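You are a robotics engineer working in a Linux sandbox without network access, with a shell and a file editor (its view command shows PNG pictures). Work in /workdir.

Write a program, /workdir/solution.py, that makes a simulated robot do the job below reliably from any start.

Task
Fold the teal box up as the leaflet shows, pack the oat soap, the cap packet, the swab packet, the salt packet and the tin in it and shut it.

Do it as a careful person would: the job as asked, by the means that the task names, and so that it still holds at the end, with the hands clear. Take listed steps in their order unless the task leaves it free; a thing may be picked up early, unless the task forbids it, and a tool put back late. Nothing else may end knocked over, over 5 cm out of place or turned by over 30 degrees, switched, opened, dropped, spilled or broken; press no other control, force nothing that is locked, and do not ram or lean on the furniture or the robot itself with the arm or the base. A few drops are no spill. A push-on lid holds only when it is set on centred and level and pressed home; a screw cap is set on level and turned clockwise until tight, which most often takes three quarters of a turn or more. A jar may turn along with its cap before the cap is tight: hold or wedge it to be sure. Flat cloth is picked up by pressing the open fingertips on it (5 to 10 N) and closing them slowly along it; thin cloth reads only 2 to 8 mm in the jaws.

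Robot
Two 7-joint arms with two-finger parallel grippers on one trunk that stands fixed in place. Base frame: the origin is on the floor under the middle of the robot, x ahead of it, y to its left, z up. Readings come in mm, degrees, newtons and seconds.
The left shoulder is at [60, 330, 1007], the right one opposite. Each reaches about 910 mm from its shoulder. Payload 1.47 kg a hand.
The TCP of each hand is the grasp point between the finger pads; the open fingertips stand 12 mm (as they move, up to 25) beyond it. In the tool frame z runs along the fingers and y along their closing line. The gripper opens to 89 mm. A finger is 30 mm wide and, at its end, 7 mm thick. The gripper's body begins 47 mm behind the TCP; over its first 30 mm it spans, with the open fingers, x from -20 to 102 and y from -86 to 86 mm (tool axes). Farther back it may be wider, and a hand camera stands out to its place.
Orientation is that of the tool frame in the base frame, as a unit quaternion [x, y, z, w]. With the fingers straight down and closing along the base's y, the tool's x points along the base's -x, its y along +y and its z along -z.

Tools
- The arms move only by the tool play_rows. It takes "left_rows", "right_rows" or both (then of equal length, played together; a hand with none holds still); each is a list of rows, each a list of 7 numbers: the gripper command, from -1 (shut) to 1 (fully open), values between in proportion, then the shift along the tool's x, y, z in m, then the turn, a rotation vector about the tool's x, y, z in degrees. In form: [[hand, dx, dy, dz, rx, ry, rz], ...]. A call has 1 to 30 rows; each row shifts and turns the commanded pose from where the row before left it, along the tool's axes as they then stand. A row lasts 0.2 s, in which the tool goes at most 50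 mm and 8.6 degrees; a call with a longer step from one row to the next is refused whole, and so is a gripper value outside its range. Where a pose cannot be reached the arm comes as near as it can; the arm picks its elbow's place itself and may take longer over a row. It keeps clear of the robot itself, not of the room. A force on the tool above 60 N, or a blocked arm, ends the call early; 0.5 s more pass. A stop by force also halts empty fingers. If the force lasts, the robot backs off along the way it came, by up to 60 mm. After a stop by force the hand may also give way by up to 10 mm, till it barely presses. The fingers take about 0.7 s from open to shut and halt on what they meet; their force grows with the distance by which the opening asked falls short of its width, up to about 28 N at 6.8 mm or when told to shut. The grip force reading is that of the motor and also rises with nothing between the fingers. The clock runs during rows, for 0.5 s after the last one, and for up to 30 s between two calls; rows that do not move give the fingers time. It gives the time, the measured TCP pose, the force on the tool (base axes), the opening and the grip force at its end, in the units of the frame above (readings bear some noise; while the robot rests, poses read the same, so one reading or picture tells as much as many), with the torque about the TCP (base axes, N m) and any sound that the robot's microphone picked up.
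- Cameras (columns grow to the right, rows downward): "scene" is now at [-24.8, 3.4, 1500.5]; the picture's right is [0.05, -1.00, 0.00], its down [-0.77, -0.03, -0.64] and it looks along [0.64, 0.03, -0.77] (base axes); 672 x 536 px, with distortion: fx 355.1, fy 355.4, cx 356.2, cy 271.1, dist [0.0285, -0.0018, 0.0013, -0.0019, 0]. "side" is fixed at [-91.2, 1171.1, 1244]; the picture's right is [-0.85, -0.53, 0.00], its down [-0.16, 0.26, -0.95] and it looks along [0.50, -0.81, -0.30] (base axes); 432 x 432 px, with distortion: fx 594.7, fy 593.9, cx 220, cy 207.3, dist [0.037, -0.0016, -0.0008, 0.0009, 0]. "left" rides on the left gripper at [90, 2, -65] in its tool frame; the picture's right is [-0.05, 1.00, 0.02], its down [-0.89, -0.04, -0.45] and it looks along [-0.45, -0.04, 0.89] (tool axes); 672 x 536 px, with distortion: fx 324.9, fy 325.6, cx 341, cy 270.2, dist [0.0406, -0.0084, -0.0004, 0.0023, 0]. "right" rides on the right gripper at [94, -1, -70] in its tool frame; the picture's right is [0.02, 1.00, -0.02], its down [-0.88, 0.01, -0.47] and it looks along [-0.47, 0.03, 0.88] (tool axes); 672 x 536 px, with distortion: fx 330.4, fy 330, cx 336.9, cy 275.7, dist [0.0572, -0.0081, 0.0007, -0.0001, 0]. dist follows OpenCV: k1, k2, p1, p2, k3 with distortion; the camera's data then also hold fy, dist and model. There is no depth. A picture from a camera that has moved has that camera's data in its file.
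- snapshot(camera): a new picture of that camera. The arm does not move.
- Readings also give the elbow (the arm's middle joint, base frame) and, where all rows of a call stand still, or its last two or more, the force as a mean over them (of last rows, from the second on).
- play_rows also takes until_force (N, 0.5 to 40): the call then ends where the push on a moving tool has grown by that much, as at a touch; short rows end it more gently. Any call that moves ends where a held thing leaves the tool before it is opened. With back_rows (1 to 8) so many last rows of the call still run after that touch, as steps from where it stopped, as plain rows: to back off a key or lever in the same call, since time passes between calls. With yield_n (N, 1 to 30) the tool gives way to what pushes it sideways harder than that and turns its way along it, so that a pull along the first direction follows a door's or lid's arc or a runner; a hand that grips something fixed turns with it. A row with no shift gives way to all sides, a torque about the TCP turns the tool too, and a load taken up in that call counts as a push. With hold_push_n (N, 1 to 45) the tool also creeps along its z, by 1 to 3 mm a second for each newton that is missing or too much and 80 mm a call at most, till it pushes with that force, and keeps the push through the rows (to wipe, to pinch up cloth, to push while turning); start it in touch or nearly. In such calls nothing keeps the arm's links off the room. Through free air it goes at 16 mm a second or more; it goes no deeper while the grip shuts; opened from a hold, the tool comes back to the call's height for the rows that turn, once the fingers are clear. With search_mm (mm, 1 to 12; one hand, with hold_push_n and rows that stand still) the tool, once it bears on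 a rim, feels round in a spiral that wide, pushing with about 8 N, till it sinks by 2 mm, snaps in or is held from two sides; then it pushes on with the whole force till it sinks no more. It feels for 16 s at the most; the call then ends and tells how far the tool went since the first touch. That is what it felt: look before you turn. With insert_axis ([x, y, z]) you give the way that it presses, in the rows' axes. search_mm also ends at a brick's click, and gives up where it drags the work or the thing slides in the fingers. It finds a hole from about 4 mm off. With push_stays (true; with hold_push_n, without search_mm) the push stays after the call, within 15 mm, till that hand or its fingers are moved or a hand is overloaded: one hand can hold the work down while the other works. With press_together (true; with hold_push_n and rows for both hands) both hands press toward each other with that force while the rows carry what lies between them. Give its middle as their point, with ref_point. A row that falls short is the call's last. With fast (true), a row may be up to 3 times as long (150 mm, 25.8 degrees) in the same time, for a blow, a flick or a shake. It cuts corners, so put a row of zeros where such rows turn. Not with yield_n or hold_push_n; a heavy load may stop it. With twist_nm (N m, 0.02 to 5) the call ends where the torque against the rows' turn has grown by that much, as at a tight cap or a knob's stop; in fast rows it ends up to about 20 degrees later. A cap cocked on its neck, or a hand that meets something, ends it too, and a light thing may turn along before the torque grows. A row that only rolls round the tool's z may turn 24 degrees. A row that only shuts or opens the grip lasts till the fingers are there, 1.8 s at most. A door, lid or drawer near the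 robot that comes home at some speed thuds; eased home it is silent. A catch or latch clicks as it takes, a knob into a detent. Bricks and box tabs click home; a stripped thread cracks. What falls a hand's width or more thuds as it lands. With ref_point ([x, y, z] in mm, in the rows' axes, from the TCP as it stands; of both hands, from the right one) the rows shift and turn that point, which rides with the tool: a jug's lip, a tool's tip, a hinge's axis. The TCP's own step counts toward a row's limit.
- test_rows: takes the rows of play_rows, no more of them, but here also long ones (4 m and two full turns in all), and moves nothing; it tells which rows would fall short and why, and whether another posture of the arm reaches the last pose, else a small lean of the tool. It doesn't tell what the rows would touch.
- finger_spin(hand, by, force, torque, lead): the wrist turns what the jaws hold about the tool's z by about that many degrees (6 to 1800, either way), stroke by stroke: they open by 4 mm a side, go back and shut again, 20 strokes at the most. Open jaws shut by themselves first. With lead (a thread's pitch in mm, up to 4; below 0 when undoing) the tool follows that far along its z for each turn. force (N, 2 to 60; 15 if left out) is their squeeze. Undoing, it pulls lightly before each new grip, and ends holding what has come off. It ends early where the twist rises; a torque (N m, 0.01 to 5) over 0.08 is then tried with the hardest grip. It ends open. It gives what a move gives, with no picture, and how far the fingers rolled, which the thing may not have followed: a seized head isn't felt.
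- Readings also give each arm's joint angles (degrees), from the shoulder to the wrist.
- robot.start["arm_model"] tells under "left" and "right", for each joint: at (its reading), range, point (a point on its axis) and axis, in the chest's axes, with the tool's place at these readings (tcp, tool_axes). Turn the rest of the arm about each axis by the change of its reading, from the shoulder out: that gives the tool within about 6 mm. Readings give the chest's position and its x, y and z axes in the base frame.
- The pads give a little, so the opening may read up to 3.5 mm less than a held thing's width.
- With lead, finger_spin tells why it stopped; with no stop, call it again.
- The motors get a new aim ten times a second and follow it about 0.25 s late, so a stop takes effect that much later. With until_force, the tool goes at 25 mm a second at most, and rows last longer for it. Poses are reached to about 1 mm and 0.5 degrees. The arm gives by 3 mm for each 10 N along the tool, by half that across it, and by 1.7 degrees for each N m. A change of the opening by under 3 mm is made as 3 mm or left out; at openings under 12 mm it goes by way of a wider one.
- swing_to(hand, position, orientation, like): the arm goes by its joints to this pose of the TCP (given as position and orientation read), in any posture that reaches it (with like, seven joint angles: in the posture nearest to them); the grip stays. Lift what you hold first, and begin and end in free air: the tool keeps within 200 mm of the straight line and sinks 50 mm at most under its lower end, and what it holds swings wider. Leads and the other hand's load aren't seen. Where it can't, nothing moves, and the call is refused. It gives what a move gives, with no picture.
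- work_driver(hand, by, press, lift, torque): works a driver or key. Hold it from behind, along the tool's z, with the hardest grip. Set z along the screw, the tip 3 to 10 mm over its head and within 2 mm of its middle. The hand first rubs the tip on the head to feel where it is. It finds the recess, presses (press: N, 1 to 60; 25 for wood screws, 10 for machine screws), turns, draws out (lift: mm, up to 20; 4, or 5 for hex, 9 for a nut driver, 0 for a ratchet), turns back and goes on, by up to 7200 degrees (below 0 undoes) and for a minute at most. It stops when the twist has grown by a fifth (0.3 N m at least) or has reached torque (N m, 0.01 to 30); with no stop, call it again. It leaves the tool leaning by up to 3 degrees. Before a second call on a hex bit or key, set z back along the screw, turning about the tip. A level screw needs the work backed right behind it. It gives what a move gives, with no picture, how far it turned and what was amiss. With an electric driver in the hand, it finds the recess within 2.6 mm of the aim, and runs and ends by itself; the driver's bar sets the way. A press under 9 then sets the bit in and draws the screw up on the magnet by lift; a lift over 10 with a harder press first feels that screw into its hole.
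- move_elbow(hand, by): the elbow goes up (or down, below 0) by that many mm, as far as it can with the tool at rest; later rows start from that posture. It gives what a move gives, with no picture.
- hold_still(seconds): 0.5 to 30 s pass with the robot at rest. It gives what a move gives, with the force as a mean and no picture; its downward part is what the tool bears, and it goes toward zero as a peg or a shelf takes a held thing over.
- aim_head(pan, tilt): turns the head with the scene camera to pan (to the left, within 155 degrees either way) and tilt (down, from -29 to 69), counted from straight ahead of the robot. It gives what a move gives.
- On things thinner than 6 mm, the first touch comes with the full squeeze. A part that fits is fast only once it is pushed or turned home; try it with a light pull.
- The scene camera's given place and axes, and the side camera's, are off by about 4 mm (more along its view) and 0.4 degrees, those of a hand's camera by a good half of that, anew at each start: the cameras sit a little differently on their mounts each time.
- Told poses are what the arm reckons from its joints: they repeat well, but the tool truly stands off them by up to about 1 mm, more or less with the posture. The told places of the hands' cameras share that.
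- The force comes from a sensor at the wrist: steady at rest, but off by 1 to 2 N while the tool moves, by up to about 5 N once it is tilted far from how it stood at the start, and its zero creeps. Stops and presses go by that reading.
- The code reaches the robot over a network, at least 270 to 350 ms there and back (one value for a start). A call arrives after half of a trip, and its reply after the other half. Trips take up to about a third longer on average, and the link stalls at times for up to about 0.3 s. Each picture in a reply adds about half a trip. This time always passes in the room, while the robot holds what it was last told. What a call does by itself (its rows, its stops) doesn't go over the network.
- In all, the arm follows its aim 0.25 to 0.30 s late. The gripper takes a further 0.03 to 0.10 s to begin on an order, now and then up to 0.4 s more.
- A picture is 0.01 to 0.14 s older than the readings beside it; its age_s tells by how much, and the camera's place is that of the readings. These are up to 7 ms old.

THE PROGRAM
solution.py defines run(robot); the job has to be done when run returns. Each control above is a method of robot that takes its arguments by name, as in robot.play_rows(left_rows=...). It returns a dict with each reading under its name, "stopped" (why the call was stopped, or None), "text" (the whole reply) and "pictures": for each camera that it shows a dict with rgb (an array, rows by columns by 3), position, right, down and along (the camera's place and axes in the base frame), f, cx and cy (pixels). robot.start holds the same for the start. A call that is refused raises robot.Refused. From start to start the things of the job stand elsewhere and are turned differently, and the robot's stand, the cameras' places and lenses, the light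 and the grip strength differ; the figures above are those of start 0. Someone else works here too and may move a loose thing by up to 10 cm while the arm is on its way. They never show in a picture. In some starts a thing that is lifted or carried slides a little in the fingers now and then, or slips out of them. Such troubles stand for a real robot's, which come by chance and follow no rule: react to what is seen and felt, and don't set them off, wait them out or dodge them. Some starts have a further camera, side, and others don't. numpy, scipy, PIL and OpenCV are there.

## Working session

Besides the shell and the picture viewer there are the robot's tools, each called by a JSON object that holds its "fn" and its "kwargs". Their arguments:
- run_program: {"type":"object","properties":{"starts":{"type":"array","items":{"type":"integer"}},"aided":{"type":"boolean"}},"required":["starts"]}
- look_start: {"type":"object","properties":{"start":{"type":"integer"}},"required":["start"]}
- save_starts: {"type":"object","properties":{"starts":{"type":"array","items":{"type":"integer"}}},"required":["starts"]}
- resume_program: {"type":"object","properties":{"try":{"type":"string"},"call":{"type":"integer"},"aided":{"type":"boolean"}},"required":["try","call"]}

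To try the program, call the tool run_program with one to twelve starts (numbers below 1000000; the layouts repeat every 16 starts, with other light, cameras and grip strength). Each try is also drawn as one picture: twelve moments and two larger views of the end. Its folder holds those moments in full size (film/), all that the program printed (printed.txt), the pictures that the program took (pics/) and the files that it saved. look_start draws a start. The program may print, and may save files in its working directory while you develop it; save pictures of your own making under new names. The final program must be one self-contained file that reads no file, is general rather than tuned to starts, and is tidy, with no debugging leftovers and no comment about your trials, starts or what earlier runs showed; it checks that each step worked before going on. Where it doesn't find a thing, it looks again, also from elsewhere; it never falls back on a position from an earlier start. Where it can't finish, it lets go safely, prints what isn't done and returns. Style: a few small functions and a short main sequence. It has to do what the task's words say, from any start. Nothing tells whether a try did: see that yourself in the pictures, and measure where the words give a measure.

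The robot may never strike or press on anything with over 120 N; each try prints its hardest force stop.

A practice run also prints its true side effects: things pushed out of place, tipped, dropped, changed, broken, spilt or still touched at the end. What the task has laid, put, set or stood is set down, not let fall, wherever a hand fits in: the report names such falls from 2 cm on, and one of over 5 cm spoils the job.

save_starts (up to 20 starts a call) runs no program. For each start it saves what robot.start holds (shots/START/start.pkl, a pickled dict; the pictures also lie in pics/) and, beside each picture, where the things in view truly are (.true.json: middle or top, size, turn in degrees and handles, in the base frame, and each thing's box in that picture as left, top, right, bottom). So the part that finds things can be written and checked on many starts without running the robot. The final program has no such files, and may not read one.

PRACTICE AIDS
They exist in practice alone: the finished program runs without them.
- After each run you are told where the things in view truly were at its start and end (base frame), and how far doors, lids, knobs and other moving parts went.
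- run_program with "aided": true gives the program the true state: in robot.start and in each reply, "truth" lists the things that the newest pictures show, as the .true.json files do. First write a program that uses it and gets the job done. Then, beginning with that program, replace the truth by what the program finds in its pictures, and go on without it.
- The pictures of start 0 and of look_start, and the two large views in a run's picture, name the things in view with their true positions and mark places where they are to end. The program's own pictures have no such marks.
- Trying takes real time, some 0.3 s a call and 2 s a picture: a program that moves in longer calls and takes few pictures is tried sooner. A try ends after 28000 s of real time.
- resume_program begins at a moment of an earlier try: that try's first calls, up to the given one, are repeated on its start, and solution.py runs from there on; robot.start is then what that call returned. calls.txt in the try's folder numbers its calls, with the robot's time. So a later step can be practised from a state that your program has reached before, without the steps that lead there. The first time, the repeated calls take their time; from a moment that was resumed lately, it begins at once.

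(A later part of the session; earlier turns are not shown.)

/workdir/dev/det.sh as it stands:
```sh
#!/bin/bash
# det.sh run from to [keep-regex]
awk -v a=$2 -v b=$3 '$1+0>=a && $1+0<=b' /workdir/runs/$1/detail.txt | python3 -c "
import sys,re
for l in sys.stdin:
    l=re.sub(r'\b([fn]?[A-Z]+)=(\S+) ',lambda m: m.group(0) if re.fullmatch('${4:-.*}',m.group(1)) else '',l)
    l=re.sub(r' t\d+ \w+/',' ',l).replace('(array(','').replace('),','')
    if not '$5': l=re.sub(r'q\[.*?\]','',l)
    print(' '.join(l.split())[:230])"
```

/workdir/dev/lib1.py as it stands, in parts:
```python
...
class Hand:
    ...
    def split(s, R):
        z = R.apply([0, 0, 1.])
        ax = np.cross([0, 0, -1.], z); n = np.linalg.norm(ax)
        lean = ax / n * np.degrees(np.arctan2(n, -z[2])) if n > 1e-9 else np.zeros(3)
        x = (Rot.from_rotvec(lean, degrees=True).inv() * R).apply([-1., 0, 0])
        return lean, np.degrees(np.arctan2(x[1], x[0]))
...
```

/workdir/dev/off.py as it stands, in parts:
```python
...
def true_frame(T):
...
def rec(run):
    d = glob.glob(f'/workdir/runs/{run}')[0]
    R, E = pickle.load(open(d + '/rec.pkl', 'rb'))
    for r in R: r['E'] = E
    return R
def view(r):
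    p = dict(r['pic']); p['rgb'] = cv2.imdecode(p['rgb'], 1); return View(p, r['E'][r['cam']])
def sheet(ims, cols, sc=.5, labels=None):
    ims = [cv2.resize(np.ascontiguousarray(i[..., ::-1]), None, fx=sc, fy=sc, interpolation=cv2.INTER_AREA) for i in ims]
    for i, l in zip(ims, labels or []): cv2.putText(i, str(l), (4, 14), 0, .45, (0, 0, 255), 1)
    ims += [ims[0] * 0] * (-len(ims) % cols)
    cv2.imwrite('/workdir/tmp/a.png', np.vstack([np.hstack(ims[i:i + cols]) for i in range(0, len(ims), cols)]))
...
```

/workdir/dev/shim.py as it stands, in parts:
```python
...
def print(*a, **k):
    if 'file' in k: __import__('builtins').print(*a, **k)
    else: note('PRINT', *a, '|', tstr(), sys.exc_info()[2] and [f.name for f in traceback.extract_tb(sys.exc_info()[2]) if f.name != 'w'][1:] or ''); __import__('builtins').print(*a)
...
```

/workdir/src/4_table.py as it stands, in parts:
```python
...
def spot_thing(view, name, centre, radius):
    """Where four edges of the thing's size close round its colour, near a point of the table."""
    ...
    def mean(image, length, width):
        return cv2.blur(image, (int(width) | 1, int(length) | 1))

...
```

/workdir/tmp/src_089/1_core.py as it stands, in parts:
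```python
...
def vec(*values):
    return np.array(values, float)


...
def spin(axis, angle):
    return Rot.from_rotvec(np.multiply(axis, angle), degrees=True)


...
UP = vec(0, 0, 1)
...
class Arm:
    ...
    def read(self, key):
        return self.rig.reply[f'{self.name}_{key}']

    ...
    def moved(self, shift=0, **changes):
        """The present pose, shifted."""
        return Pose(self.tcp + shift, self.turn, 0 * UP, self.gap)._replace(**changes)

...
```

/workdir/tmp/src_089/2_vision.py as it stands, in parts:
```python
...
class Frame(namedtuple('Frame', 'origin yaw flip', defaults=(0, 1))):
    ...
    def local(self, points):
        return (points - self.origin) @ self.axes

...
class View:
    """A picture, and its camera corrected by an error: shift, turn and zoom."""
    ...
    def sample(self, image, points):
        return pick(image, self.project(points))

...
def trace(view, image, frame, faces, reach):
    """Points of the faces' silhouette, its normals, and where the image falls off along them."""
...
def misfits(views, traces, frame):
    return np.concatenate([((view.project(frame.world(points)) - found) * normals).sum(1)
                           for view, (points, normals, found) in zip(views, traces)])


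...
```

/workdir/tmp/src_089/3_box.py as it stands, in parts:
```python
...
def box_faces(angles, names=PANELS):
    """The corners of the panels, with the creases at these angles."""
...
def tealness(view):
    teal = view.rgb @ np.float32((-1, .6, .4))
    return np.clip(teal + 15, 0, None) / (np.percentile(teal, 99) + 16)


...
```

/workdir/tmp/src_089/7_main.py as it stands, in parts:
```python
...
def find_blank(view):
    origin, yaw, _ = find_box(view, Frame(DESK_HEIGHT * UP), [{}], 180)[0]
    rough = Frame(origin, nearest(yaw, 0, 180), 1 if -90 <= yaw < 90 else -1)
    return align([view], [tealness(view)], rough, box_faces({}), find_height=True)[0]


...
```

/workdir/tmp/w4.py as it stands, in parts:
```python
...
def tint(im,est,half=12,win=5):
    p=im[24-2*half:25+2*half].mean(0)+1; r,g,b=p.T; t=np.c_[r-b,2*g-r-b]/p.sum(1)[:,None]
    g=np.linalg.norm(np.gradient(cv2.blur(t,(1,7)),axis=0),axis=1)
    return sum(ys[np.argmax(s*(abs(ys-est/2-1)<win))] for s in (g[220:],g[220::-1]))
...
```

```bash
cd /workdir; cat > dev/cal2.py <<'E'
exec(open('/workdir/dev/off.py').read())
from multiprocessing import Pool
cv2.setNumThreads(1)
D=pickle.load(open('tmp/surveys.pkl','rb'))
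def align2(views, images, frame, faces, errors=(), find_height=False, sched=((16,4),(8,2),(4,1),(2.5,1))):
    def apply(guess):
        for error, share in zip(errors, guess[4:].reshape(-1, 7)):
            error[:] = share * (2.5, 2.5, 2.5, .25, .25, .25, .007)
        return frame.moved(guess[:3] * (1, 1, find_height), guess[3])
    def residuals(guess):
        return np.r_[sc*np.arctan(misfits(views, traces, apply(guess))/sc), .05 * guess[:4], 2 * guess[4:]]
    guess = np.zeros(4 + 7 * len(errors))
    for reach,sc in sched:
        traces = [trace(view, image, frame, faces, reach) for view, image in zip(views, images)]
        guess = least_squares(residuals, np.r_[0, 0, 0, 0, guess[4:]], method='lm', ftol=1e-5).x
        frame = apply(guess)
    return frame, int((abs(misfits(views, traces, frame)) < 1.5).sum())
def job(k):
    S,b=D[k]; tf=true_frame(S[-1]['truth']); out=[]
    for sched in ((16,1),(8,1),(4,1),(2.5,1)),((16,6.4),(8,3.2),(4,1.6),(2.5,1)),((16,4),(8,2),(4,1),(2.5,.625)):
        E={c:np.zeros(7) for c in('left','right','scene')}
        V=[View(view(r).picture,E[r['cam']]) for r in S]
        blank=find_blank(V[0]); blank.origin[2]=b[0][2]
        f,n=align2(V[1:],[*map(tealness,V[1:])],blank,box_faces({}),E.values(),sched=sched)
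        out.append((*f.local(tf.origin)[:2],f.yaw-tf.yaw,n))
    return np.ravel(out)
O=np.array(Pool(2).map(job,list(D)))
for k,o in zip(D,O):
    if abs(o[[0,1,4,5,8,9]]).max()>1.2 or abs(o[3]-o[7])>30: print(k,o)
np.set_printoptions(precision=2); print(O.mean(0),O.std(0),abs(O).max(0),sep='\n')
E
time python3 dev/cal2.py
```

```text
071_start193 [  -0.5    1.4    0.  1479.    -0.5    1.4    0.  1477.    -0.5    1.4    0.  1479. ]
080_start243 [  -0.1    1.2    0.  1508.    -0.1    1.2    0.  1507.    -0.     1.2    0.  1508. ]
081_start305 [  -0.4    1.8    0.  1472.    -0.4    1.8    0.  1469.    -0.3    1.8   -0.  1469. ]
081_start315 [   0.8    1.2   -0.  1532.     0.8    1.2   -0.  1538.     0.7    1.3   -0.1 1528. ]
081_start318 [  -0.9   -1.4   -0.  1459.    -0.8   -1.4   -0.  1462.    -0.8   -1.4   -0.  1462. ]
086_start310 [   2.7    0.9    0.2 1295.     2.5    1.1    0.2 1283.     0.6    2.5    0.4 1289. ]
089_start310 [   2.5    1.5    0.3 1295.     2.3    1.8    0.3 1288.     0.4    2.9    0.4 1298. ]
089_start400 [  -2.7    0.9   -0.1 1380.    -1.     0.8   -0.1 1437.    -0.7    0.7   -0.1 1407. ]
089_start401 [   0.5    1.3   -0.  1520.     0.5    1.3   -0.  1519.     0.5    1.3    0.  1518. ]
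090_start407 [   2.5    2.9   -0.3 1219.     2.2    2.4   -0.1 1217.     2.3    2.3   -0.1 1198. ]
090_start409 [   1.     2.    -0.2 1499.     1.     2.    -0.2 1495.     0.9    1.9   -0.2 1486. ]
[   0.2     0.36   -0.02 1499.57    0.23    0.35   -0.02 1500.4     0.17    0.38   -0.02 1495.38]
[ 0.79  0.78  0.14 68.52  0.69  0.76  0.14 68.38  0.55  0.83  0.15 70.33]
[   2.71    2.91    0.36 1610.      2.53    2.43    0.36 1611.      2.3     2.87    0.44 1610.  ]
real	2m20.186s
user	4m22.478s
sys	0m1.947s
```

```bash
cd /workdir; cat > tmp/a.py <<'E'
exec(open('/workdir/dev/off.py').read())
import collections
worst=collections.defaultdict(list)
for k in [d[5:] for d in sorted(glob.glob('runs/089_*')+glob.glob('runs/090_*'))]:
    R=rec(k); M={}
    for r in R:
        c=r['cam']
        if c=='scene': continue
        q=Rot.from_quat(r['reply'][c+'_orientation'])
        r['loc']=q.inv().apply(vec(*r['pic']['position'])-r['reply'][c+'_position']); r['al']=q.inv().apply(r['pic']['along'])
        M.setdefault(c,[]).append(np.r_[r['loc'],r['al']])
    for r in R:
        c=r['cam']
        if c=='scene': continue
        m=np.median(M[c],0); d=np.linalg.norm(r['loc']-m[:3]); a=np.degrees(np.linalg.norm(r['al']-m[3:]))
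        worst[r['who'][0]].append(d)
        if d>1.5 or a>.3: print(k,r['n'],r['who'],c,round(d,1),round(a,2))
for w,v in worst.items(): print(w,len(v),np.percentile(v,(50,90,99,100)))
E
python3 tmp/a.py; dev/det.sh 090_start407 1 24 zz q | cut -c1-200; sed -n 8,18p runs/090_start407/calls.txt
```

```text
089_start310 16 ['survey', 'look'] right 0.5 0.31
089_start400 49 ['pick_up', 'look'] right 1.7 0.12
089_start400 715 ['pick_up', 'look'] right 2.1 0.12
089_start402 554 ['pick_up', 'look'] right 1.6 0.1
089_start403 403 ['check', 'look'] left 1.6 0.19
089_start406 319 ['check', 'look'] left 1.3 0.39
089_start406 659 ['pick_up', 'look'] right 2.2 0.11
090_start408 17 ['survey', 'look'] right 1.5 0.12
survey 68 [0.5 1.1 1.4 1.5]
look_down_at 432 [0.2 0.4 0.8 1.3]
pick_up 142 [0.5 1.  1.9 2.2]
locate 903 [0.2 0.4 0.7 0.9]
check 418 [0.4 0.9 1.2 1.6]
2 settle L [ 329.8 560.4 1049.6] F[0.2 0. 0.2] g89 q[-39, -24, -2, 123, -1, 81, -40]
4 settle R [ 329.8 -560.2 1050. ] F[ 0.3 0.1 -0.2] g89 q[-39, -24, -2, 123, 0, 82, -40]
8 survey L [ 560.8 161.7 1041.8] F[ 0.4 -0.1 0.1] g89 q[-24, 15, 50, 88, -11, 83, 117]
10 survey L [ 560.9 166.8 1041.6] F[-0.2 -0.3 0.2] g89 q[-44, 31, 82, 88, -30, 88, -51]
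12 settle L [ 329.4 560. 1050.5] F[ 0. 0.1 -0.1] g89 q[-39, -24, -1, 123, 0, 81, -40]
14 survey R [ 582.3 185.3 1066.4] F[ 0.4 -0.1 -0.7] g89 q[-112, -51, 120, 43, 46, 81, 121]
16 survey R [ 579.2 184. 1025. ] F[ 0.2 0.4 -0.1] g89 q[-120, -48, 142, 45, 31, 78, -56]
18 feel_card R [589.1 90.2 789.1] F[-0.2 0. 0. ] g0 q[-122, -56, 146, 65, 30, 67, -65]
19 feel_card R [589.3 90.9 738.7] F[-0.3 0.4 0.7] g0 q[-122, -61, 147, 66, 33, 62, -66]
20 rise R [588.5 90.9 999.1] F[ 0.2 0.4 -1.2] g0 q[-124, -47, 140, 47, 29, 89, -62]
21 settle R [ 330.6 -559.5 1050.3] F[0.1 0.1 0.1] g0 q[-39, -24, -1, 123, 0, 81, -40]
8 16.6 s play_rows
9 16.9 s snapshot
10 23.1 s play_rows
11 23.4 s snapshot
12 26.3 s swing_to
13 27.6 s hold_still
14 32.1 s play_rows
15 32.5 s snapshot
16 38.7 s play_rows
17 39.0 s snapshot
18 42.1 s play_rows
```

```bash
cd /workdir; cat > tmp/a.py <<'E'
exec(open('/workdir/dev/cal2.py').read().split('def job')[0])
for k in '090_start407','089_start400','089_start310':
    S,b=D[k]; tf=true_frame(S[-1]['truth']); tf.origin[2]=b[0][2]
    for sched in ((16,30),(8,30),(8,30),(4,30)),((16,30),(8,30),(8,30),(4,30),(4,1),(2.5,1)):
        E={c:np.zeros(7) for c in('left','right','scene')}
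        V=[View(view(r).picture,E[r['cam']]) for r in S]
        f,n=align2(V[1:],[*map(tealness,V[1:])],tf,box_faces({}),E.values(),sched=sched)
        np.set_printoptions(precision=3)
        print(k,f.local(tf.origin),n,E['left'],E['right'])
        np.set_printoptions(precision=1)
        ims=[]
        for v in V[1:]:
            tr=[trace(v,tealness(v),f,box_faces({}),8)]; m=misfits([v],tr,f); print('    ',len(m),np.percentile(m,(5,25,50,75,95)))
            im=v.picture['rgb'].copy()
            for p,nn,mm in zip(tr[0][2],tr[0][1],m): cv2.line(im,tuple(np.int32(p)),tuple(np.int32(p+nn*mm*10)),(255,0,0),1)
            ims.append(im)
        if k.endswith('407') and len(sched)==4: A=ims[:4]
        if k.endswith('310') and len(sched)==4: A+=ims[:2]
sheet(A,3,.7)
E
python3 tmp/a.py
```

```text
090_start407 [1.864 0.834 0.   ] 1220 [-1.975  0.516 -1.581  0.185  0.314  0.183  0.011] [ 2.889 -0.049 -3.072 -0.163 -0.307 -0.194 -0.004]
     267 [-2.2 -1.2 -0.5  0.2  0.7]
     263 [-1.5 -0.5  0.2  1.2  1.7]
     208 [-2.  -1.2 -0.7  0.   0.7]
     301 [-2.2 -1.2 -0.5  0.5  1.5]
     385 [-0.5 -0.2  0.   0.2  0.5]
090_start407 [2.281 2.503 0.   ] 1215 [-0.334  0.23  -4.667  0.189  0.081  0.16   0.006] [-0.788  2.166  0.572  0.003 -0.091  0.105 -0.007]
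     267 [-1.5 -0.7 -0.2  0.   0.5]
     263 [-0.5  0.   0.2  0.5  1. ]
     209 [-2.  -1.2 -0.5  0.   0.2]
     302 [-6.2 -3.4 -0.2  0.7  4.5]
     384 [-0.5 -0.2  0.   0.2  0.5]
089_start400 [-1.328  0.877  0.   ] 1542 [ 0.218 -1.019 -2.188  0.169  0.333 -0.32  -0.   ] [ 0.941  1.422  2.047  0.061 -0.071 -0.381 -0.002]
     315 [-1.  -0.7 -0.2  0.7  1.5]
     301 [-1.5 -0.5  0.   0.7  1.2]
     291 [-1.5 -0.5  0.   0.5  1.2]
     325 [-1.5 -0.7  0.   0.7  1. ]
     382 [-0.5  0.   0.   0.2  0.5]
089_start400 [-0.771  0.746  0.   ] 1424 [ 0.838 -0.956 -1.619  0.165  0.186 -0.118  0.001] [ 0.469 -1.344  2.851 -0.209 -0.096  0.079 -0.007]
     316 [-0.7 -0.2  0.   0.2  0.7]
     302 [-0.7 -0.2  0.   0.2  0.7]
     293 [-3.2 -1.2 -0.2  0.2  0.7]
     327 [-3.2 -2.2 -0.7  0.5  1.5]
     382 [-0.5  0.   0.   0.2  0.5]
089_start310 [1.311 2.102 0.   ] 1355 [-0.093 -0.792 -3.33   0.226  0.169 -0.301  0.005] [-0.918  2.426 -3.84   0.066 -0.269 -0.027 -0.001]
     292 [-1.4 -0.7  0.2  1.2  2. ]
     304 [-1.7 -1.2 -0.1  0.7  1.2]
     299 [-1.5 -0.7 -0.2  0.7  1.5]
     287 [-1.7 -0.7  0.   1.   1.5]
     388 [-0.5 -0.2  0.   0.2  0.5]
089_start310 [0.056 2.761 0.   ] 1325 [ 0.174 -1.142 -3.589  0.196  0.148 -0.3    0.004] [ 0.743  1.584 -2.326 -0.075 -0.135  0.01   0.004]
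     292 [-0.5  0.   0.2  0.5  1. ]
     303 [-1.  -0.5 -0.2  0.   0.5]
     301 [-0.7 -0.2  0.   0.2  0.7]
     285 [-5.4 -3.2  0.   4.   5. ]
     388 [-0.5 -0.2  0.   0.2  0.5]
```

View /workdir/tmp/a.png

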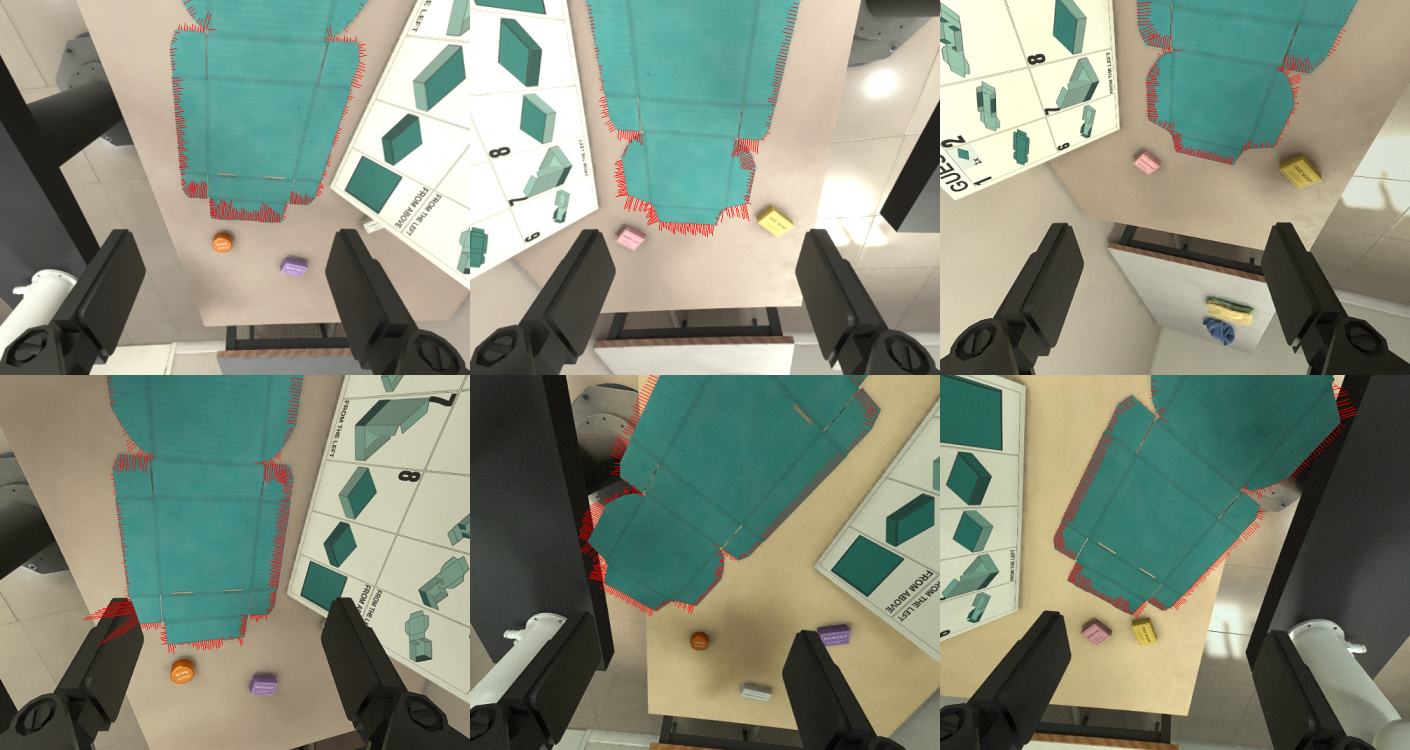

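```bash
cd /workdir; for r in 090_start407 086_start304 080_start250 076_start213 090_start408 089_start404 090_start413; do a=$(grep -m1 '===== fold_in near front' runs/$r/log.txt | sed 's/^\[\([0-9]*\) .*/\1/'); b=$(grep -m1 '===== fold_in near back' runs/$r/log.txt | sed 's/^\[\([0-9]*\) .*/\1/'); echo $r; dev/det.sh $r $a $b 'fS|nS|fFE|nFE' | grep -E 'fold_in' | cut -c1-170; done; grep -h 'measure far front ear' runs/08[0169]*/log.txt runs/090*/log.txt | sed 's/.*ear \([0-9.]*\) .*fFE=\([0-9]*\).*/\2:\1/' | sort -n | tr '\n' ' '
```

```text
090_start407
208 fold_in R [-58.7 -63.9 9.6] F[ 0.5 -0. 0.3] g0 fS=90 nS=84 nFE=163 [4.9, 1.2, 0.1] -0.5, 0)
209 fold_in R [-58.7 -63.9 9.6] F[ 0.3 -0.1 0.3] g0 fS=90 nS=84 nFE=163 [4.9, 1.2, 0.1] -0.5, 0)
210 fold_in R [ -2.1 -156. 60.8] F[-0.2 0.2 -0.1] g0 fS=90 fFE=-26 nS=83 nFE=93 [4.9, 1.2, 0.1] -0.5, 0)
217 fold_in R [ 52.9 -61.6 12.3] F[-1.9 2.1 4.6] g0 fS=88 fFE=144 nS=83 nFE=93 [4.9, 1.2, 0.1] -0.5, 0)
218 fold_in R [ 52.9 -61.6 12.3] F[-2. 2. 4.7] g0 fS=88 fFE=144 nS=83 nFE=93 [4.9, 1.2, 0.1] -0.5, 0)
219 fold_in R [ -2.6 -155.8 61.8] F[ 0.1 -0. 0.1] g0 fS=90 fFE=82 nS=82 nFE=93 [5.8, 1.1, 0.1] -0.5, 0)
086_start304
197 fold_in R [-56.4 -63.4 7.7] F[ 0.4 -0.2 0.2] g0 fS=89 nS=86 nFE=161 [ 1.5, 1.9, -0. ] 0.2, 0)
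198 fold_in R [-56.4 -63.4 7.7] F[ 0.3 -0.3 0.2] g0 fS=89 nS=86 nFE=161 [ 1.5, 1.9, -0. ] 0.2, 0)
199 fold_in R [ -0.3 -156.2 58.7] F[ 0. -0.1 -0.1] g0 fS=89 fFE=-18 nS=86 nFE=92 [ 1.5, 1.9, -0. ] 0.2, 0)
206 fold_in R [ 54.4 -64.3 8.3] F[-0.3 0.1 -0.2] g0 fS=80 fFE=145 nS=86 nFE=92 [ 1.5, 1.9, -0. ] 0.2, 0)
207 fold_in R [ 54.4 -64.3 8.3] F[-0.2 -0. -0.2] g0 fS=80 fFE=145 nS=86 nFE=92 [ 1.5, 1.9, -0. ] 0.2, 0)
208 fold_in R [ -1.8 -155.5 59.2] F[0.1 0.2 0.1] g0 fS=80 fFE=83 nS=86 nFE=92 [ 1.5, 1.9, -0. ] 0.2, 0)
080_start250
240 fold_in R [-57.7 -64.4 8.8] F[ 0.5 -0.1 0.8] g0 fS=88 fFE=-12 nS=85 nFE=157 [ 0. , 2.4, -0.6] -0.1, 0)
241 fold_in R [-57.7 -64.4 8.8] F[ 0.5 -0.2 0.6] g0 fS=88 fFE=-12 nS=84 nFE=156 [ 0. , 2.4, -0.6] -0.1, 0)
242 fold_in R [ -2. -156.8 60.6] F[0.4 0.2 0.3] g0 fS=88 fFE=-12 nS=84 nFE=90 [ 0. , 2.4, -0.6] -0.1, 0)
249 fold_in R [ 54. -64.4 9. ] F[-0.1 -0.1 0.4] g0 fS=79 fFE=145 nS=84 nFE=90 [ 0. , 2.4, -0.6] -0.1, 0)
250 fold_in R [ 54. -64.4 9.1] F[-0.3 -0.1 0.6] g0 fS=79 fFE=145 nS=84 nFE=90 [ 0. , 2.4, -0.6] -0.1, 0)
251 fold_in R [ -2.2 -156.4 60.4] F[0.4 0.2 0.5] g0 fS=79 fFE=83 nS=83 nFE=90 [ 0. , 2.4, -0.6] -0.1, 0)
076_start213
242 fold_in R [-56.5 -64.5 8.2] F[0.8 0.2 0.5] g0 fS=88 nS=87 nFE=159 [ 1.5, 0.8, -0.7] -0.9, 0)
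243 fold_in R [-56.5 -64.5 8.2] F[ 0.8 -0.1 0.3] g0 fS=88 nS=87 nFE=159 [ 1.5, 0.8, -0.7] -0.9, 0)
244 fold_in R [ -0.9 -156.7 58.9] F[ 0.2 -0.1 0.1] g0 fS=88 fFE=-17 nS=86 nFE=91 [ 1.5, 0.8, -0.7] -0.9, 0)
251 fold_in R [ 54.3 -64.5 8.4] F[-0.1 -0.3 0.1] g0 fS=79 fFE=146 nS=86 nFE=91 [ 1.5, 0.8, -0.7] -0.9, 0)
252 fold_in R [ 54.4 -64.6 8.4] F[-0.2 -0.3 0.2] g0 fS=79 fFE=146 nS=86 nFE=91 [ 1.5, 0.8, -0.7] -0.9, 0)
253 fold_in R [ -2.2 -156.7 59.8] F[ 0.2 -0.2 -0.1] g0 fS=79 fFE=83 nS=86 nFE=91 [ 1.5, 0.8, -0.7] -0.9, 0)
090_start408
207 fold_in R [-58. -63. 9.5] F[ 0.3 -0.4 0.2] g0 fS=88 nS=84 nFE=158 [ 1.4, 1.5, -0.6] 0.2, 0)
208 fold_in R [-58. -62.9 9.5] F[ 0.3 -0.5 0.2] g0 fS=88 nS=84 nFE=158 [ 1.5, 1.5, -0.6] -0.8, 0)
209 fold_in R [ -2. -155.8 61.2] F[-0.2 -0.3 0.2] g0 fS=88 fFE=-15 nS=84 nFE=90 [ 1.5, 1.5, -0.6] -0.8, 0)
216 fold_in R [ 53.2 -62.9 10.2] F[-0.5 -0.2 1.6] g0 fS=91 fFE=157 nS=84 nFE=90 [ 1.5, 1.5, -0.6] -0.8, 0)
217 fold_in R [ 53.3 -62.9 10.2] F[-0.4 -0.3 1.6] g0 fS=91 fFE=157 nS=84 nFE=90 [ 1.5, 1.5, -0.6] -0.8, 0)
218 fold_in R [ -2.3 -154.9 60.9] F[ 0.1 -0.4 0. ] g0 fS=86 fFE=90 nS=84 nFE=90 [ 1.5, 1.5, -0.6] -0.8, 0)
089_start404
243 fold_in R [-57.2 -63.1 9.4] F[-0.1 -0.6 -0.4] g0 fS=88 nS=85 nFE=159 [ 1.5, 0.9, -0.9] 0.0, 0)
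244 fold_in R [-57.2 -63.1 9.4] F[-0.1 -0.6 -0.3] g0 fS=88 nS=85 nFE=159 [ 1.5, 0.9, -0.9] 0.0, 0)
245 fold_in R [ -1.5 -156. 60.2] F[-0.3 -0.6 -0.7] g0 fS=88 fFE=-15 nS=85 nFE=91 [ 1.5, 0.9, -0.9] 0.0, 0)
252 fold_in R [ 54.8 -63. 10. ] F[-1. -0.5 1.3] g0 fS=91 fFE=158 nS=84 nFE=91 [ 2.6, 1.1, -0.9] -1.0, 0)
253 fold_in R [ 54.8 -63. 10. ] F[-0.9 -0.6 1.3] g0 fS=91 fFE=158 nS=84 nFE=91 [ 2.6, 1.1, -0.9] -1.0, 0)
254 fold_in R [ -2.2 -154.9 60.3] F[-0.5 -0.9 -0.3] g0 fS=86 fFE=90 nS=84 nFE=91 [ 2.6, 1.1, -0.9] -1.0, 0)
090_start413
265 fold_in R [-54.2 -61.3 11.5] F[1.4 0.3 2.4] g0 fS=88 nS=92 nFE=158 [-0.4, 0.3, -0.2] 0.6, 0)
266 fold_in R [-54.2 -61.3 11.5] F[1.5 0.4 2.6] g0 fS=88 nS=92 nFE=158 [-0.4, 0.3, -0.2] 0.6, 0)
267 fold_in R [ 0.9 -153.7 61.4] F[0.9 0.5 0.4] g0 fS=88 fFE=-16 nS=90 nFE=90 [-0.4, 0.3, -0.2] 0.6, 0)
274 fold_in R [ 56.7 -60.4 11.2] F[-0.3 -0.2 3. ] g0 fS=92 fFE=161 nS=90 nFE=90 [-0.4, 0.3, -0.2] 0.6, 0)
275 fold_in R [ 56.7 -60.4 11.2] F[-0.2 -0.1 3. ] g0 fS=92 fFE=161 nS=90 nFE=90 [-0.4, 0.3, -0.2] 0.6, 0)
276 fold_in R [ 0.4 -153.4 61.5] F[0.6 0.2 0.1] g0 fS=89 fFE=92 nS=90 nFE=90 [-0.4, 0.3, -0.2] 0.6, 0)
82:79.5 83:84.0 83:85.5 84:82.5 84:84.0 84:85.5 84:88.5 85:85.5 86:82.5 86:85.5 86:87.0 87:82.5 87:84.0 88:87.0 88:90.0 89:87.0 89:88.5 89:90.0 90:88.5 90:91.5 90:93.0 90:93.0 90:93.0 90:93.0 90:93.0 90:93.0 90:96.0 91:91.5 91:93.0 92:90.0 92:91.5 92:91.5 92:94.5 92:96.0 93:91.5 93:93.0 93:94.5 93:94.5 93:96.0 94:93.0 94:96.0 95:93.0 
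```

```bash
cd /workdir; cat > dev/cal3.py <<'E'
exec(open('/workdir/dev/off.py').read())
from multiprocessing import Pool
cv2.setNumThreads(1)
D=pickle.load(open('tmp/surveys.pkl','rb'))
def project(self, points):
    camera = self.picture
    axes = spin(self.error[3:6], 1).as_matrix() @ spin(vec(*self.error[7:9],0),1).apply(vec(camera['right'], camera['down'], camera['along']))
    seen = (points - camera['position']) @ axes.T + self.error[:3]
    flat = seen[..., :2] / np.maximum(seen[..., 2:], 1)
    k1, k2, p1, p2, _ = camera['dist']
    square = np.minimum((flat ** 2).sum(-1, keepdims=True), 3)
    scale = 1 + self.error[6] + k1 * square + k2 * square ** 2 + 2 * np.clip(flat, -2, 2) @ vec([p2], [p1])
    return (flat * scale + square * (p2, p1)) * (camera['f'], camera['fy']) + (camera['cx'], camera['cy'])
View.project=project
def align2(views, images, frame, faces, errors, prior, sched):
    def apply(guess):
        for error, share in zip(errors, guess[4:].reshape(-1, 9)):
            error[:] = share * prior
        return frame.moved(guess[:3] * (1, 1, 0), guess[3])
    def residuals(guess):
        return np.r_[sc*np.arctan(misfits(views, traces, apply(guess))/sc), .05 * guess[:4], 2 * guess[4:]]
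    guess = np.zeros(4 + 9 * len(errors))
    for reach,sc in sched:
        traces = [trace(view, image, frame, faces, reach) for view, image in zip(views, images)]
        guess = least_squares(residuals, np.r_[0, 0, 0, 0, guess[4:]], method='lm', ftol=1e-5).x
        frame = apply(guess)
    return frame, int((abs(misfits(views, traces, frame)) < 1.5).sum())
S1=((16,1),(8,1),(4,1),(2.5,1)); S2=((16,6.4),(8,3.2),(4,1.6),(2.5,1))
P=lambda t:(2.5, 2.5, 2.5, .25, .25, .25, .007,t,t)
VAR=[(P(0),S1),(P(.15),S1),(P(.15),S2)]
def job(k):
    S,b=D[k]; tf=true_frame(S[-1]['truth']); out=[]; Es=[]
    for prior,sched in VAR:
        E={c:np.zeros(9) for c in('left','right','scene')}
        V=[View(view(r).picture,E[r['cam']]) for r in S]
        blank=find_blank(V[0]); blank.origin[2]=b[0][2]
        f,n=align2(V[1:],[*map(tealness,V[1:])],blank,box_faces({}),E.values(),prior,sched)
        out.append((*f.local(tf.origin)[:2],f.yaw-tf.yaw,n)); Es.append(E)
    return np.ravel(out),Es
if __name__=='__main__':
    A=Pool(2).map(job,list(D)); O=np.array([a[0] for a in A]); pickle.dump({k:a[1] for k,a in zip(D,A)},open('tmp/cal3.pkl','wb'))
    for k,o,a in zip(D,O,A):
        if abs(o[[0,1,4,5,8,9]]).max()>1.2 or abs(o[3]-o[7])>30: print(k,o,(a[1][2]['left'][7:]*100).round(),(a[1][2]['right'][7:]*100).round())
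    np.set_printoptions(precision=2); print(O.mean(0),O.std(0),abs(O).max(0),sep='\n')
E
time python3 dev/cal3.py
```

```text
071_start193 [  -0.5    1.4    0.  1482.    -0.7    0.6    0.1 1487.    -0.7    0.7    0.1 1487. ] [ 7. -7.] [ 9. -3.]
076_start217 [  -0.4   -0.8   -0.3 1452.    -0.7   -0.6   -0.3 1502.    -0.7   -0.5   -0.3 1501. ] [  6. -16.] [-11.   8.]
081_start305 [  -0.4    1.8    0.  1472.    -0.4    1.    -0.1 1480.    -0.4    1.    -0.1 1480. ] [-2. -3.] [15. -4.]
081_start315 [   0.8    1.2   -0.  1532.     1.     0.1   -0.2 1538.     1.     0.1   -0.2 1538. ] [15.  4.] [12. -9.]
081_start318 [  -0.9   -1.4   -0.  1459.    -0.8   -1.    -0.  1459.    -0.8   -0.9   -0.  1457. ] [-7.  2.] [-3. -1.]
086_start306 [   0.6    0.1   -0.1 1494.     0.5    0.4   -0.1 1543.     0.5    0.4   -0.1 1543. ] [-8. 10.] [  1. -10.]
086_start310 [   2.7    0.9    0.2 1295.     1.3    0.4    0.3 1570.     1.3    0.4    0.3 1571. ] [-14.  26.] [-13. -13.]
089_start310 [   2.5    1.5    0.3 1295.     1.2    0.8    0.3 1572.     1.2    0.8    0.3 1570. ] [-14.  25.] [-13. -11.]
089_start400 [  -2.7    0.9   -0.1 1380.    -1.2    0.2   -0.  1614.    -1.3    0.2   -0.  1610. ] [ 9. -6.] [ 2. 25.]
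089_start401 [   0.5    1.3   -0.  1520.     0.     0.5    0.1 1517.     0.     0.4    0.1 1519. ] [13. -9.] [ 4. -7.]
090_start407 [   2.5    2.9   -0.3 1219.     1.4   -0.2   -0.2 1412.     1.3   -0.2   -0.2 1410. ] [ 32. -17.] [-8. 15.]
090_start409 [   1.     2.    -0.2 1499.     0.7    0.8   -0.2 1543.     0.7    0.8   -0.2 1542. ] [ 6. -4.] [ 13. -23.]
[   0.2     0.36   -0.02 1499.62    0.08   -0.08   -0.03 1522.52    0.08   -0.07   -0.03 1522.25]
[ 0.79  0.78  0.14 68.51  0.53  0.47  0.14 43.14  0.54  0.48  0.14 43.24]
[   2.71    2.91    0.36 1610.      1.37    1.09    0.36 1614.      1.34    1.08    0.36 1611.  ]
real	2m43.492s
user	5m0.817s
sys	0m2.594s
```

```bash
cd /workdir; sed -n 1,14p runs/090_start410/log.txt | cut -c1-220;  dev/det.sh 090_start410 42 58 zz | cut -c1-150; cat > tmp/a.py <<'E'
exec(open('/workdir/dev/off.py').read())
R=[r for r in rec('090_start410') if 42<r['n']<100 and r['who'][0] in('look_down_at','pick_up','search_table')]
for r in R:
    t=r['truth']['tin']; c=vec(*t['centre'][:2],r['site'][0][0][2]); v=view(r)
    if r['cam']!='scene':
        s=spot_thing(v,'tin',c,70); px=v.project(c+19*UP)
        print(r['n'],r['who'],r['cam'],t['centre'],t['size'],t['tilt'],round(s.score,2),s.frame.origin-c,s.width,px,(v.sample(cv2.blur(v.tint,(15,15)),(c+19*UP)[None,None])*100),v.sample(cv2.blur(v.rgb,(15,15)),(c+19*UP)[None,None]))
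sheet([view(r).picture['rgb'] for r in R[:6]],3,.7,[r['n'] for r in R])
E
python3 tmp/a.py
```

```text
[1 t1] ===== survey
[24 t56] survey Frame(origin=array([ 621.2, -183.4,  745.5]), yaw=43.04039109722476, flip=1) (array([ 1.6,  0.3, -0.5]), -0.0, 0) Frame(origin=array([450.3, -49.3, 744.7]), yaw=-6.25, flip=1)
[24 t56] ===== clear_away cap packet
[28 t74] found cap packet 0.99 [-0.7 -0.1 -8.3] [-239.3  -49.8   -0.8] -82
[32 t86] grip cap packet est 50.1 asked 46.1 gap 50.0 N 9.9 ('s', 3.9)
[42 t105] found cap packet 0.99 [-0.3  0.2 -8.3] [-208.4 -253.3   -0.8] -82
[42 t105] ===== clear_away tin
[48 t116] found tin 0.73 [-0.1 -1.2 -9.3] [268.7 294.   -0.8] -118
[57 t138] PRINT A step went wrong: the jaws missed the tin. |  ['clear_away', 'move_thing', 'move_thing', 'pick_up']
[67 t152] locate 0.0 817 [0.3 1.3] -0.3 err [ 1.1 -0.  -0.5] 0.2 0
[67 t152] measure back wall 0.0 | 
[70 t152] locate 0.0 817 [ 0. -0.] 0.0 err [ 1.1 -0.  -0.5] 0.2 0
[77 t164] locate 0.0 840 [ 0.1 -0.2] 0.1 err [ 1.   0.2 -0.5] 0.2 0
[94 t192] found tin 0.72 [ 0.4 -0.1 -9.3] [273.1 237.5  -0.8] -64
43 settle R [-470.3 -75.9 304.7] F[-0.4 -0. -0.2] g89 [ 1.6, 0.3, -0.5] -0.0, 0)
45 settle L [243.5 327.2 275.9] F[-0.6 -0. 0.5] g89 [ 1.6, 0.3, -0.5] -0.0, 0)
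47 look_down_at L [243.6 327.1 275.9] F[-0.4 -0.3 0.4] g89 [ 1.6, 0.3, -0.5] -0.0, 0)
49 pick_up L [268.3 295.3 62.8] F[0.1 0.2 0.1] g66 [ 1.6, 0.3, -0.5] -0.0, 0)
51 feel_to L [268.6 296.1 2.8] F[-0.1 0.1 0.2] g66 [ 1.6, 0.3, -0.5] -0.0, 0)
52 pick_up L [268.6 296.1 3.1] F[-0. 0.1 0.2] g42 [ 1.6, 0.3, -0.5] -0.0, 0)
53 pick_up L [268.5 296.1 2.2] F[0.2 0.1 0.2] g39 [ 1.6, 0.3, -0.5] -0.0, 0)
54 pick_up L [268.5 296.1 2.2] F[ 0.1 -0.2 0.2] g36 [ 1.6, 0.3, -0.5] -0.0, 0)
55 set_down L [268.6 296.1 2.2] F[ 0.2 -0.2 0.3] g45 [ 1.6, 0.3, -0.5] -0.0, 0)
56 set_down L [268.4 295.7 62.4] F[0. 0. 0.4] g45 [ 1.6, 0.3, -0.5] -0.0, 0)
57 rise L [267.9 295.1 253.3] F[-0. 0.1 -0.3] g45 [ 1.6, 0.3, -0.5] -0.0, 0)
58 settle L [294.6 742.8 304.3] F[0.1 0.1 0.2] g45 [ 1.6, 0.3, -0.5] -0.0, 0)
48 ['look_down_at', 'look'] left [617.0, 216.0, 754.0] [47.0, 47.0, 19.0] 0 0.73 [ 0.3 -1.   0. ] 43.56 [327.3 245.6] [[[19.9  6.7]]] [[[248.9 212.1 134.9]]]
50 ['pick_up', 'look'] left [617.0, 216.0, 754.0] [47.0, 47.0, 19.0] 0 0.86 [ 2.1 -0.7  0. ] 43.56 [330.2 275. ] [[[32.7  0.7]]] [[[250.1 172.7  90.3]]]
83 ['look_down_at', 'look'] left [660.0, 177.0, 754.0] [47.0, 47.0, 19.0] 0 0.61 [0. 0. 0.] 45.09000000000001 [351.  206.2] [[[18.4  8.3]]] [[[249.  220.5 141. ]]]
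87 ['look_down_at', 'look'] left [660.0, 177.0, 754.0] [47.0, 47.0, 19.0] 0 0.56 [ 0.4 -0.9  0. ] 43.56 [328.8 246.2] [[[17.7  9.1]]] [[[249.7 224.9 143.8]]]
94 ['look_down_at', 'look'] left [660.0, 177.0, 754.0] [47.0, 47.0, 19.0] 0 0.72 [ 1.  -0.3  0. ] 45.09000000000001 [328.8 244.9] [[[19.7  7. ]]] [[[248.9 213.4 135.5]]]
96 ['pick_up', 'look'] left [660.0, 177.0, 754.0] [47.0, 47.0, 19.0] 0 0.63 [6.4 9.  0. ] 40.5 [327.7 279.4] [[[15.4  1.3]]] [[[252.1 210.5 160.1]]]
```

View /workdir/tmp/a.png

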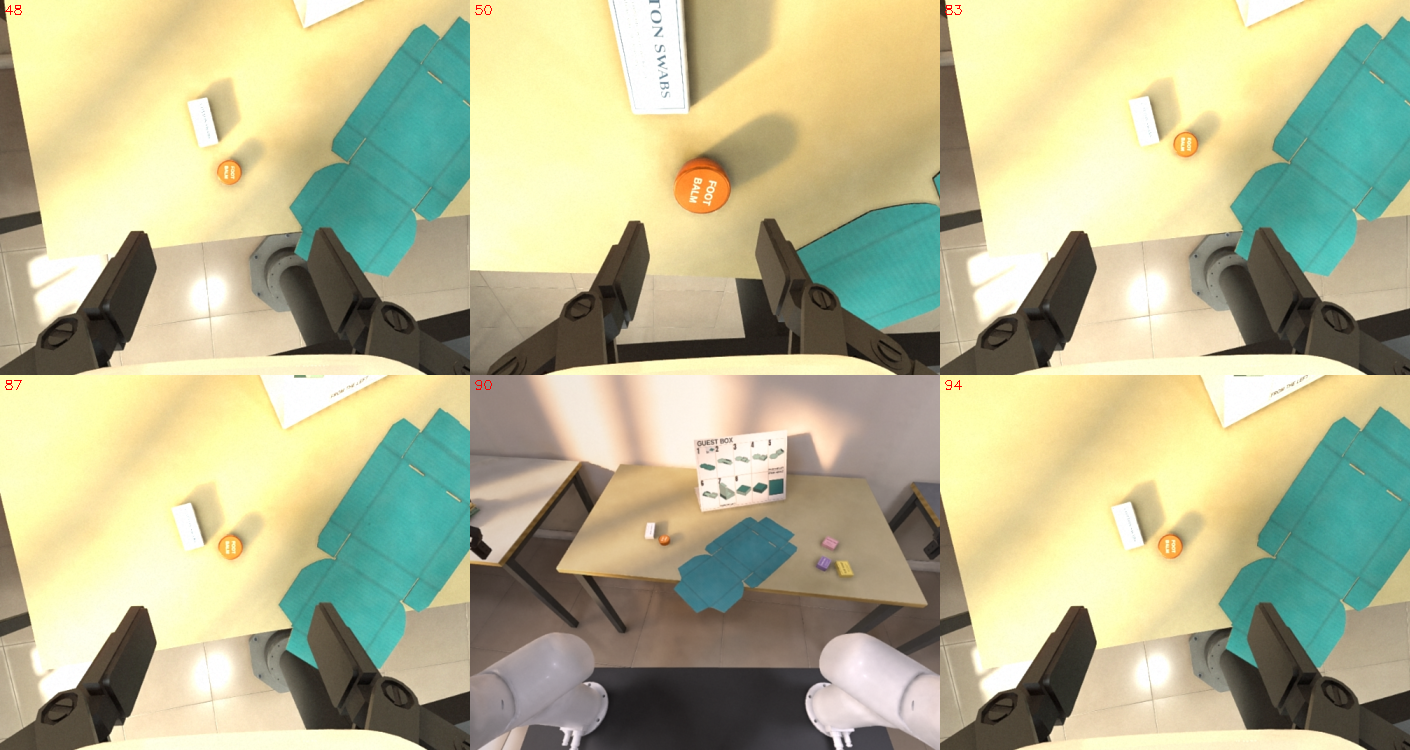

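```bash
cd /workdir; cat dev/spots.py dev/falsepos.py; cat > tmp/a.py <<'E'
exec(open('/workdir/dev/off.py').read())
R=[r for r in rec('090_start410') if 100<r['n']<270 and r['who'][0] in('look_down_at','pick_up')]
ims=[]
for r in R:
    t=r['truth']['tin']; c=vec(*t['centre'][:2],r['site'][0][0][2]); v=view(r); px=v.project(c+19*UP)
    if np.linalg.norm(px-(330,250))<170:
        s=spot_thing(v,'tin',c,60); x,y=np.int32(px); pat=v.rgb[y-11:y+11,x-11:x+11].reshape(-1,3); tt=v.tint[y-11:y+11,x-11:x+11].reshape(-1,2)
        print(r['n'],t['centre'],round(s.score,2),s.frame.origin-c,px,np.median(pat,0),np.median(tt,0)*100,np.percentile(pat[:,0],(5,95)))
        ims.append(v.picture['rgb'][y-50:y+50,x-50:x+50])
sheet(ims,5,2.5)
E
python3 tmp/a.py
```

```text
exec(open('/workdir/dev/off.py').read())
from multiprocessing import Pool
cv2.setNumThreads(1)
D=pickle.load(open('/workdir/tmp/tints.pkl','rb'))
def job(run):
    R={r['n']:r for r in rec(run)}; out=[]; seen=set()
    for d in D:
        key=(d[3],tuple(np.round(d[9][:2]/8)))
        if d[0]!=run or key in seen or d[8]['tilt']>10: continue
        seen.add(key); v=view(R[d[1]]); t=spot_thing(v,d[3],d[10],90)
        wrong=max([(s.score,n) for n in NAMES if n!=d[3] for s in [spot_thing(v,n,d[10],70)] if n in R[d[1]]['truth'] and np.linalg.norm(s.frame.origin[:2]-R[d[1]]['truth'][n]['centre'][:2])>35],default=(0,''))
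        out.append((run,d[1],d[3],bool(d[4]),round(float(t.score),2),round(float(np.linalg.norm(t.frame.origin-d[9])),1),round(float(nearest(t.frame.yaw-d[8]['yaw'],0,90))*(d[3]!='tin')),round(float(t.length-max(d[8]['size'][:2]))),round(float(wrong[0]),2),wrong[1]))
    return out
O=sum(Pool(2).map(job,sorted({d[0] for d in D})),[])
print(len(O),'score pct',np.percentile([o[4] for o in O],(0,1,5,50)).round(2).tolist(),'err',np.percentile([o[5] for o in O],(50,95,99,100)))
for k,s in ((4,1),(5,-1),(8,-1)):
    for o in sorted(O,key=lambda o:s*o[k])[:6]: print(o)
    print()
exec(open('/workdir/dev/off.py').read())
from multiprocessing import Pool
cv2.setNumThreads(1)
D=pickle.load(open('/workdir/tmp/tints.pkl','rb'))
def job(run):
    R={r['n']:r for r in rec(run)}; out=[]; seen=set()
    for d in D:
        key=(d[3],d[4])
        if d[0]!=run or key in seen or d[8]['tilt']>10 or (d[1]%4 and (run,d[1]) not in (('076_start217',117),('076_start216',605))): continue
        seen.add(key); v=view(R[d[1]]); T=R[d[1]]['truth']
        for n in NAMES:
            s=spot_thing(v,n,d[10],170)
            if n in T and np.linalg.norm(s.frame.origin[:2]-T[n]['centre'][:2])>8:
                im=v.picture['rgb'].copy(); p=v.project(s.frame.world(footprint(s)+19*UP)); cv2.polylines(im,[np.int32(p)],True,(255,0,0),1)
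                im=cv2.getRectSubPix(im,(160,160),tuple(map(float,p.mean(0))))
                out.append((round(float(s.score),2),n[:4],run[-3:],d[1],im))
    return out
O=sorted(sum(Pool(2).map(job,sorted({d[0] for d in D})),[]),key=lambda o:-o[0])
print(len(O),[sum(o[0]>x for o in O) for x in (.5,.6,.7,.8)])
sheet([o[4] for o in O[:18]],6,1.25,[' '.join(map(str,o[:4])) for o in O[:18]])
108 [644.0, 344.0, 754.0] 0.53 [ 1.2 -0.7  0. ] [329.6 246.4] [251.5 210.7 122.1] [21.7  8.3] [245.4 254.8]
115 [644.0, 344.0, 754.0] 0.32 [  6.4 -11.    0. ] [324.7 243.7] [253.1 233.6 141.5] [17.3 11.7] [248.6 254.9]
143 [644.0, 344.0, 754.0] 0.44 [ -1.7 -10.9   0. ] [242.6 215. ] [252.5 228.4 142.7] [17.2 10.4] [247.4 254.8]
147 [644.0, 344.0, 754.0] 0.56 [-0.5  2.2  0. ] [400.7 236.4] [251.9 203.9 108.5] [24.7  9. ] [245.6 254.7]
171 [644.0, 344.0, 754.0] 0.34 [ 22.8 -33.    0. ] [248.8 340.3] [254.4 254.3 254.3] [0. 0.] [252.8 254.9]
175 [644.0, 344.0, 754.0] 0.54 [12.1  0.7  0. ] [371.4 346.1] [251.8 209.1 115.1] [23.3  9.2] [246.1 254.8]
201 [644.0, 344.0, 754.0] 0.37 [ 7.7 -2.1  0. ] [330.1 246.4] [252.3 224.8 134.2] [18.9 10.5] [247.7 254.9]
208 [644.0, 344.0, 754.0] 0.57 [ 0.9 -0.4  0. ] [325.3 243.6] [251.5 207.  121.4] [21.9  7.2] [245.7 254.8]
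236 [644.0, 344.0, 754.0] 0.54 [ -0.3 -12.    0. ] [242.  213.6] [251.9 216.4 132.4] [19.4  8.6] [246.3 254.8]
240 [644.0, 344.0, 754.0] 0.43 [-0.6  2.2  0. ] [401.3 236.2] [252.  213.  114.1] [23.3 10.8] [245.9 254.9]
264 [644.0, 344.0, 754.0] 0.36 [ 22.5 -34.3   0. ] [250.6 339.9] [254.3 254.4 254.2] [0. 0.] [252.8 254.9]
268 [644.0, 344.0, 754.0] 0.44 [12.1  1.4  0. ] [371.7 346. ] [252.5 220.  122.2] [21.4 11.2] [247.3 254.9]
```

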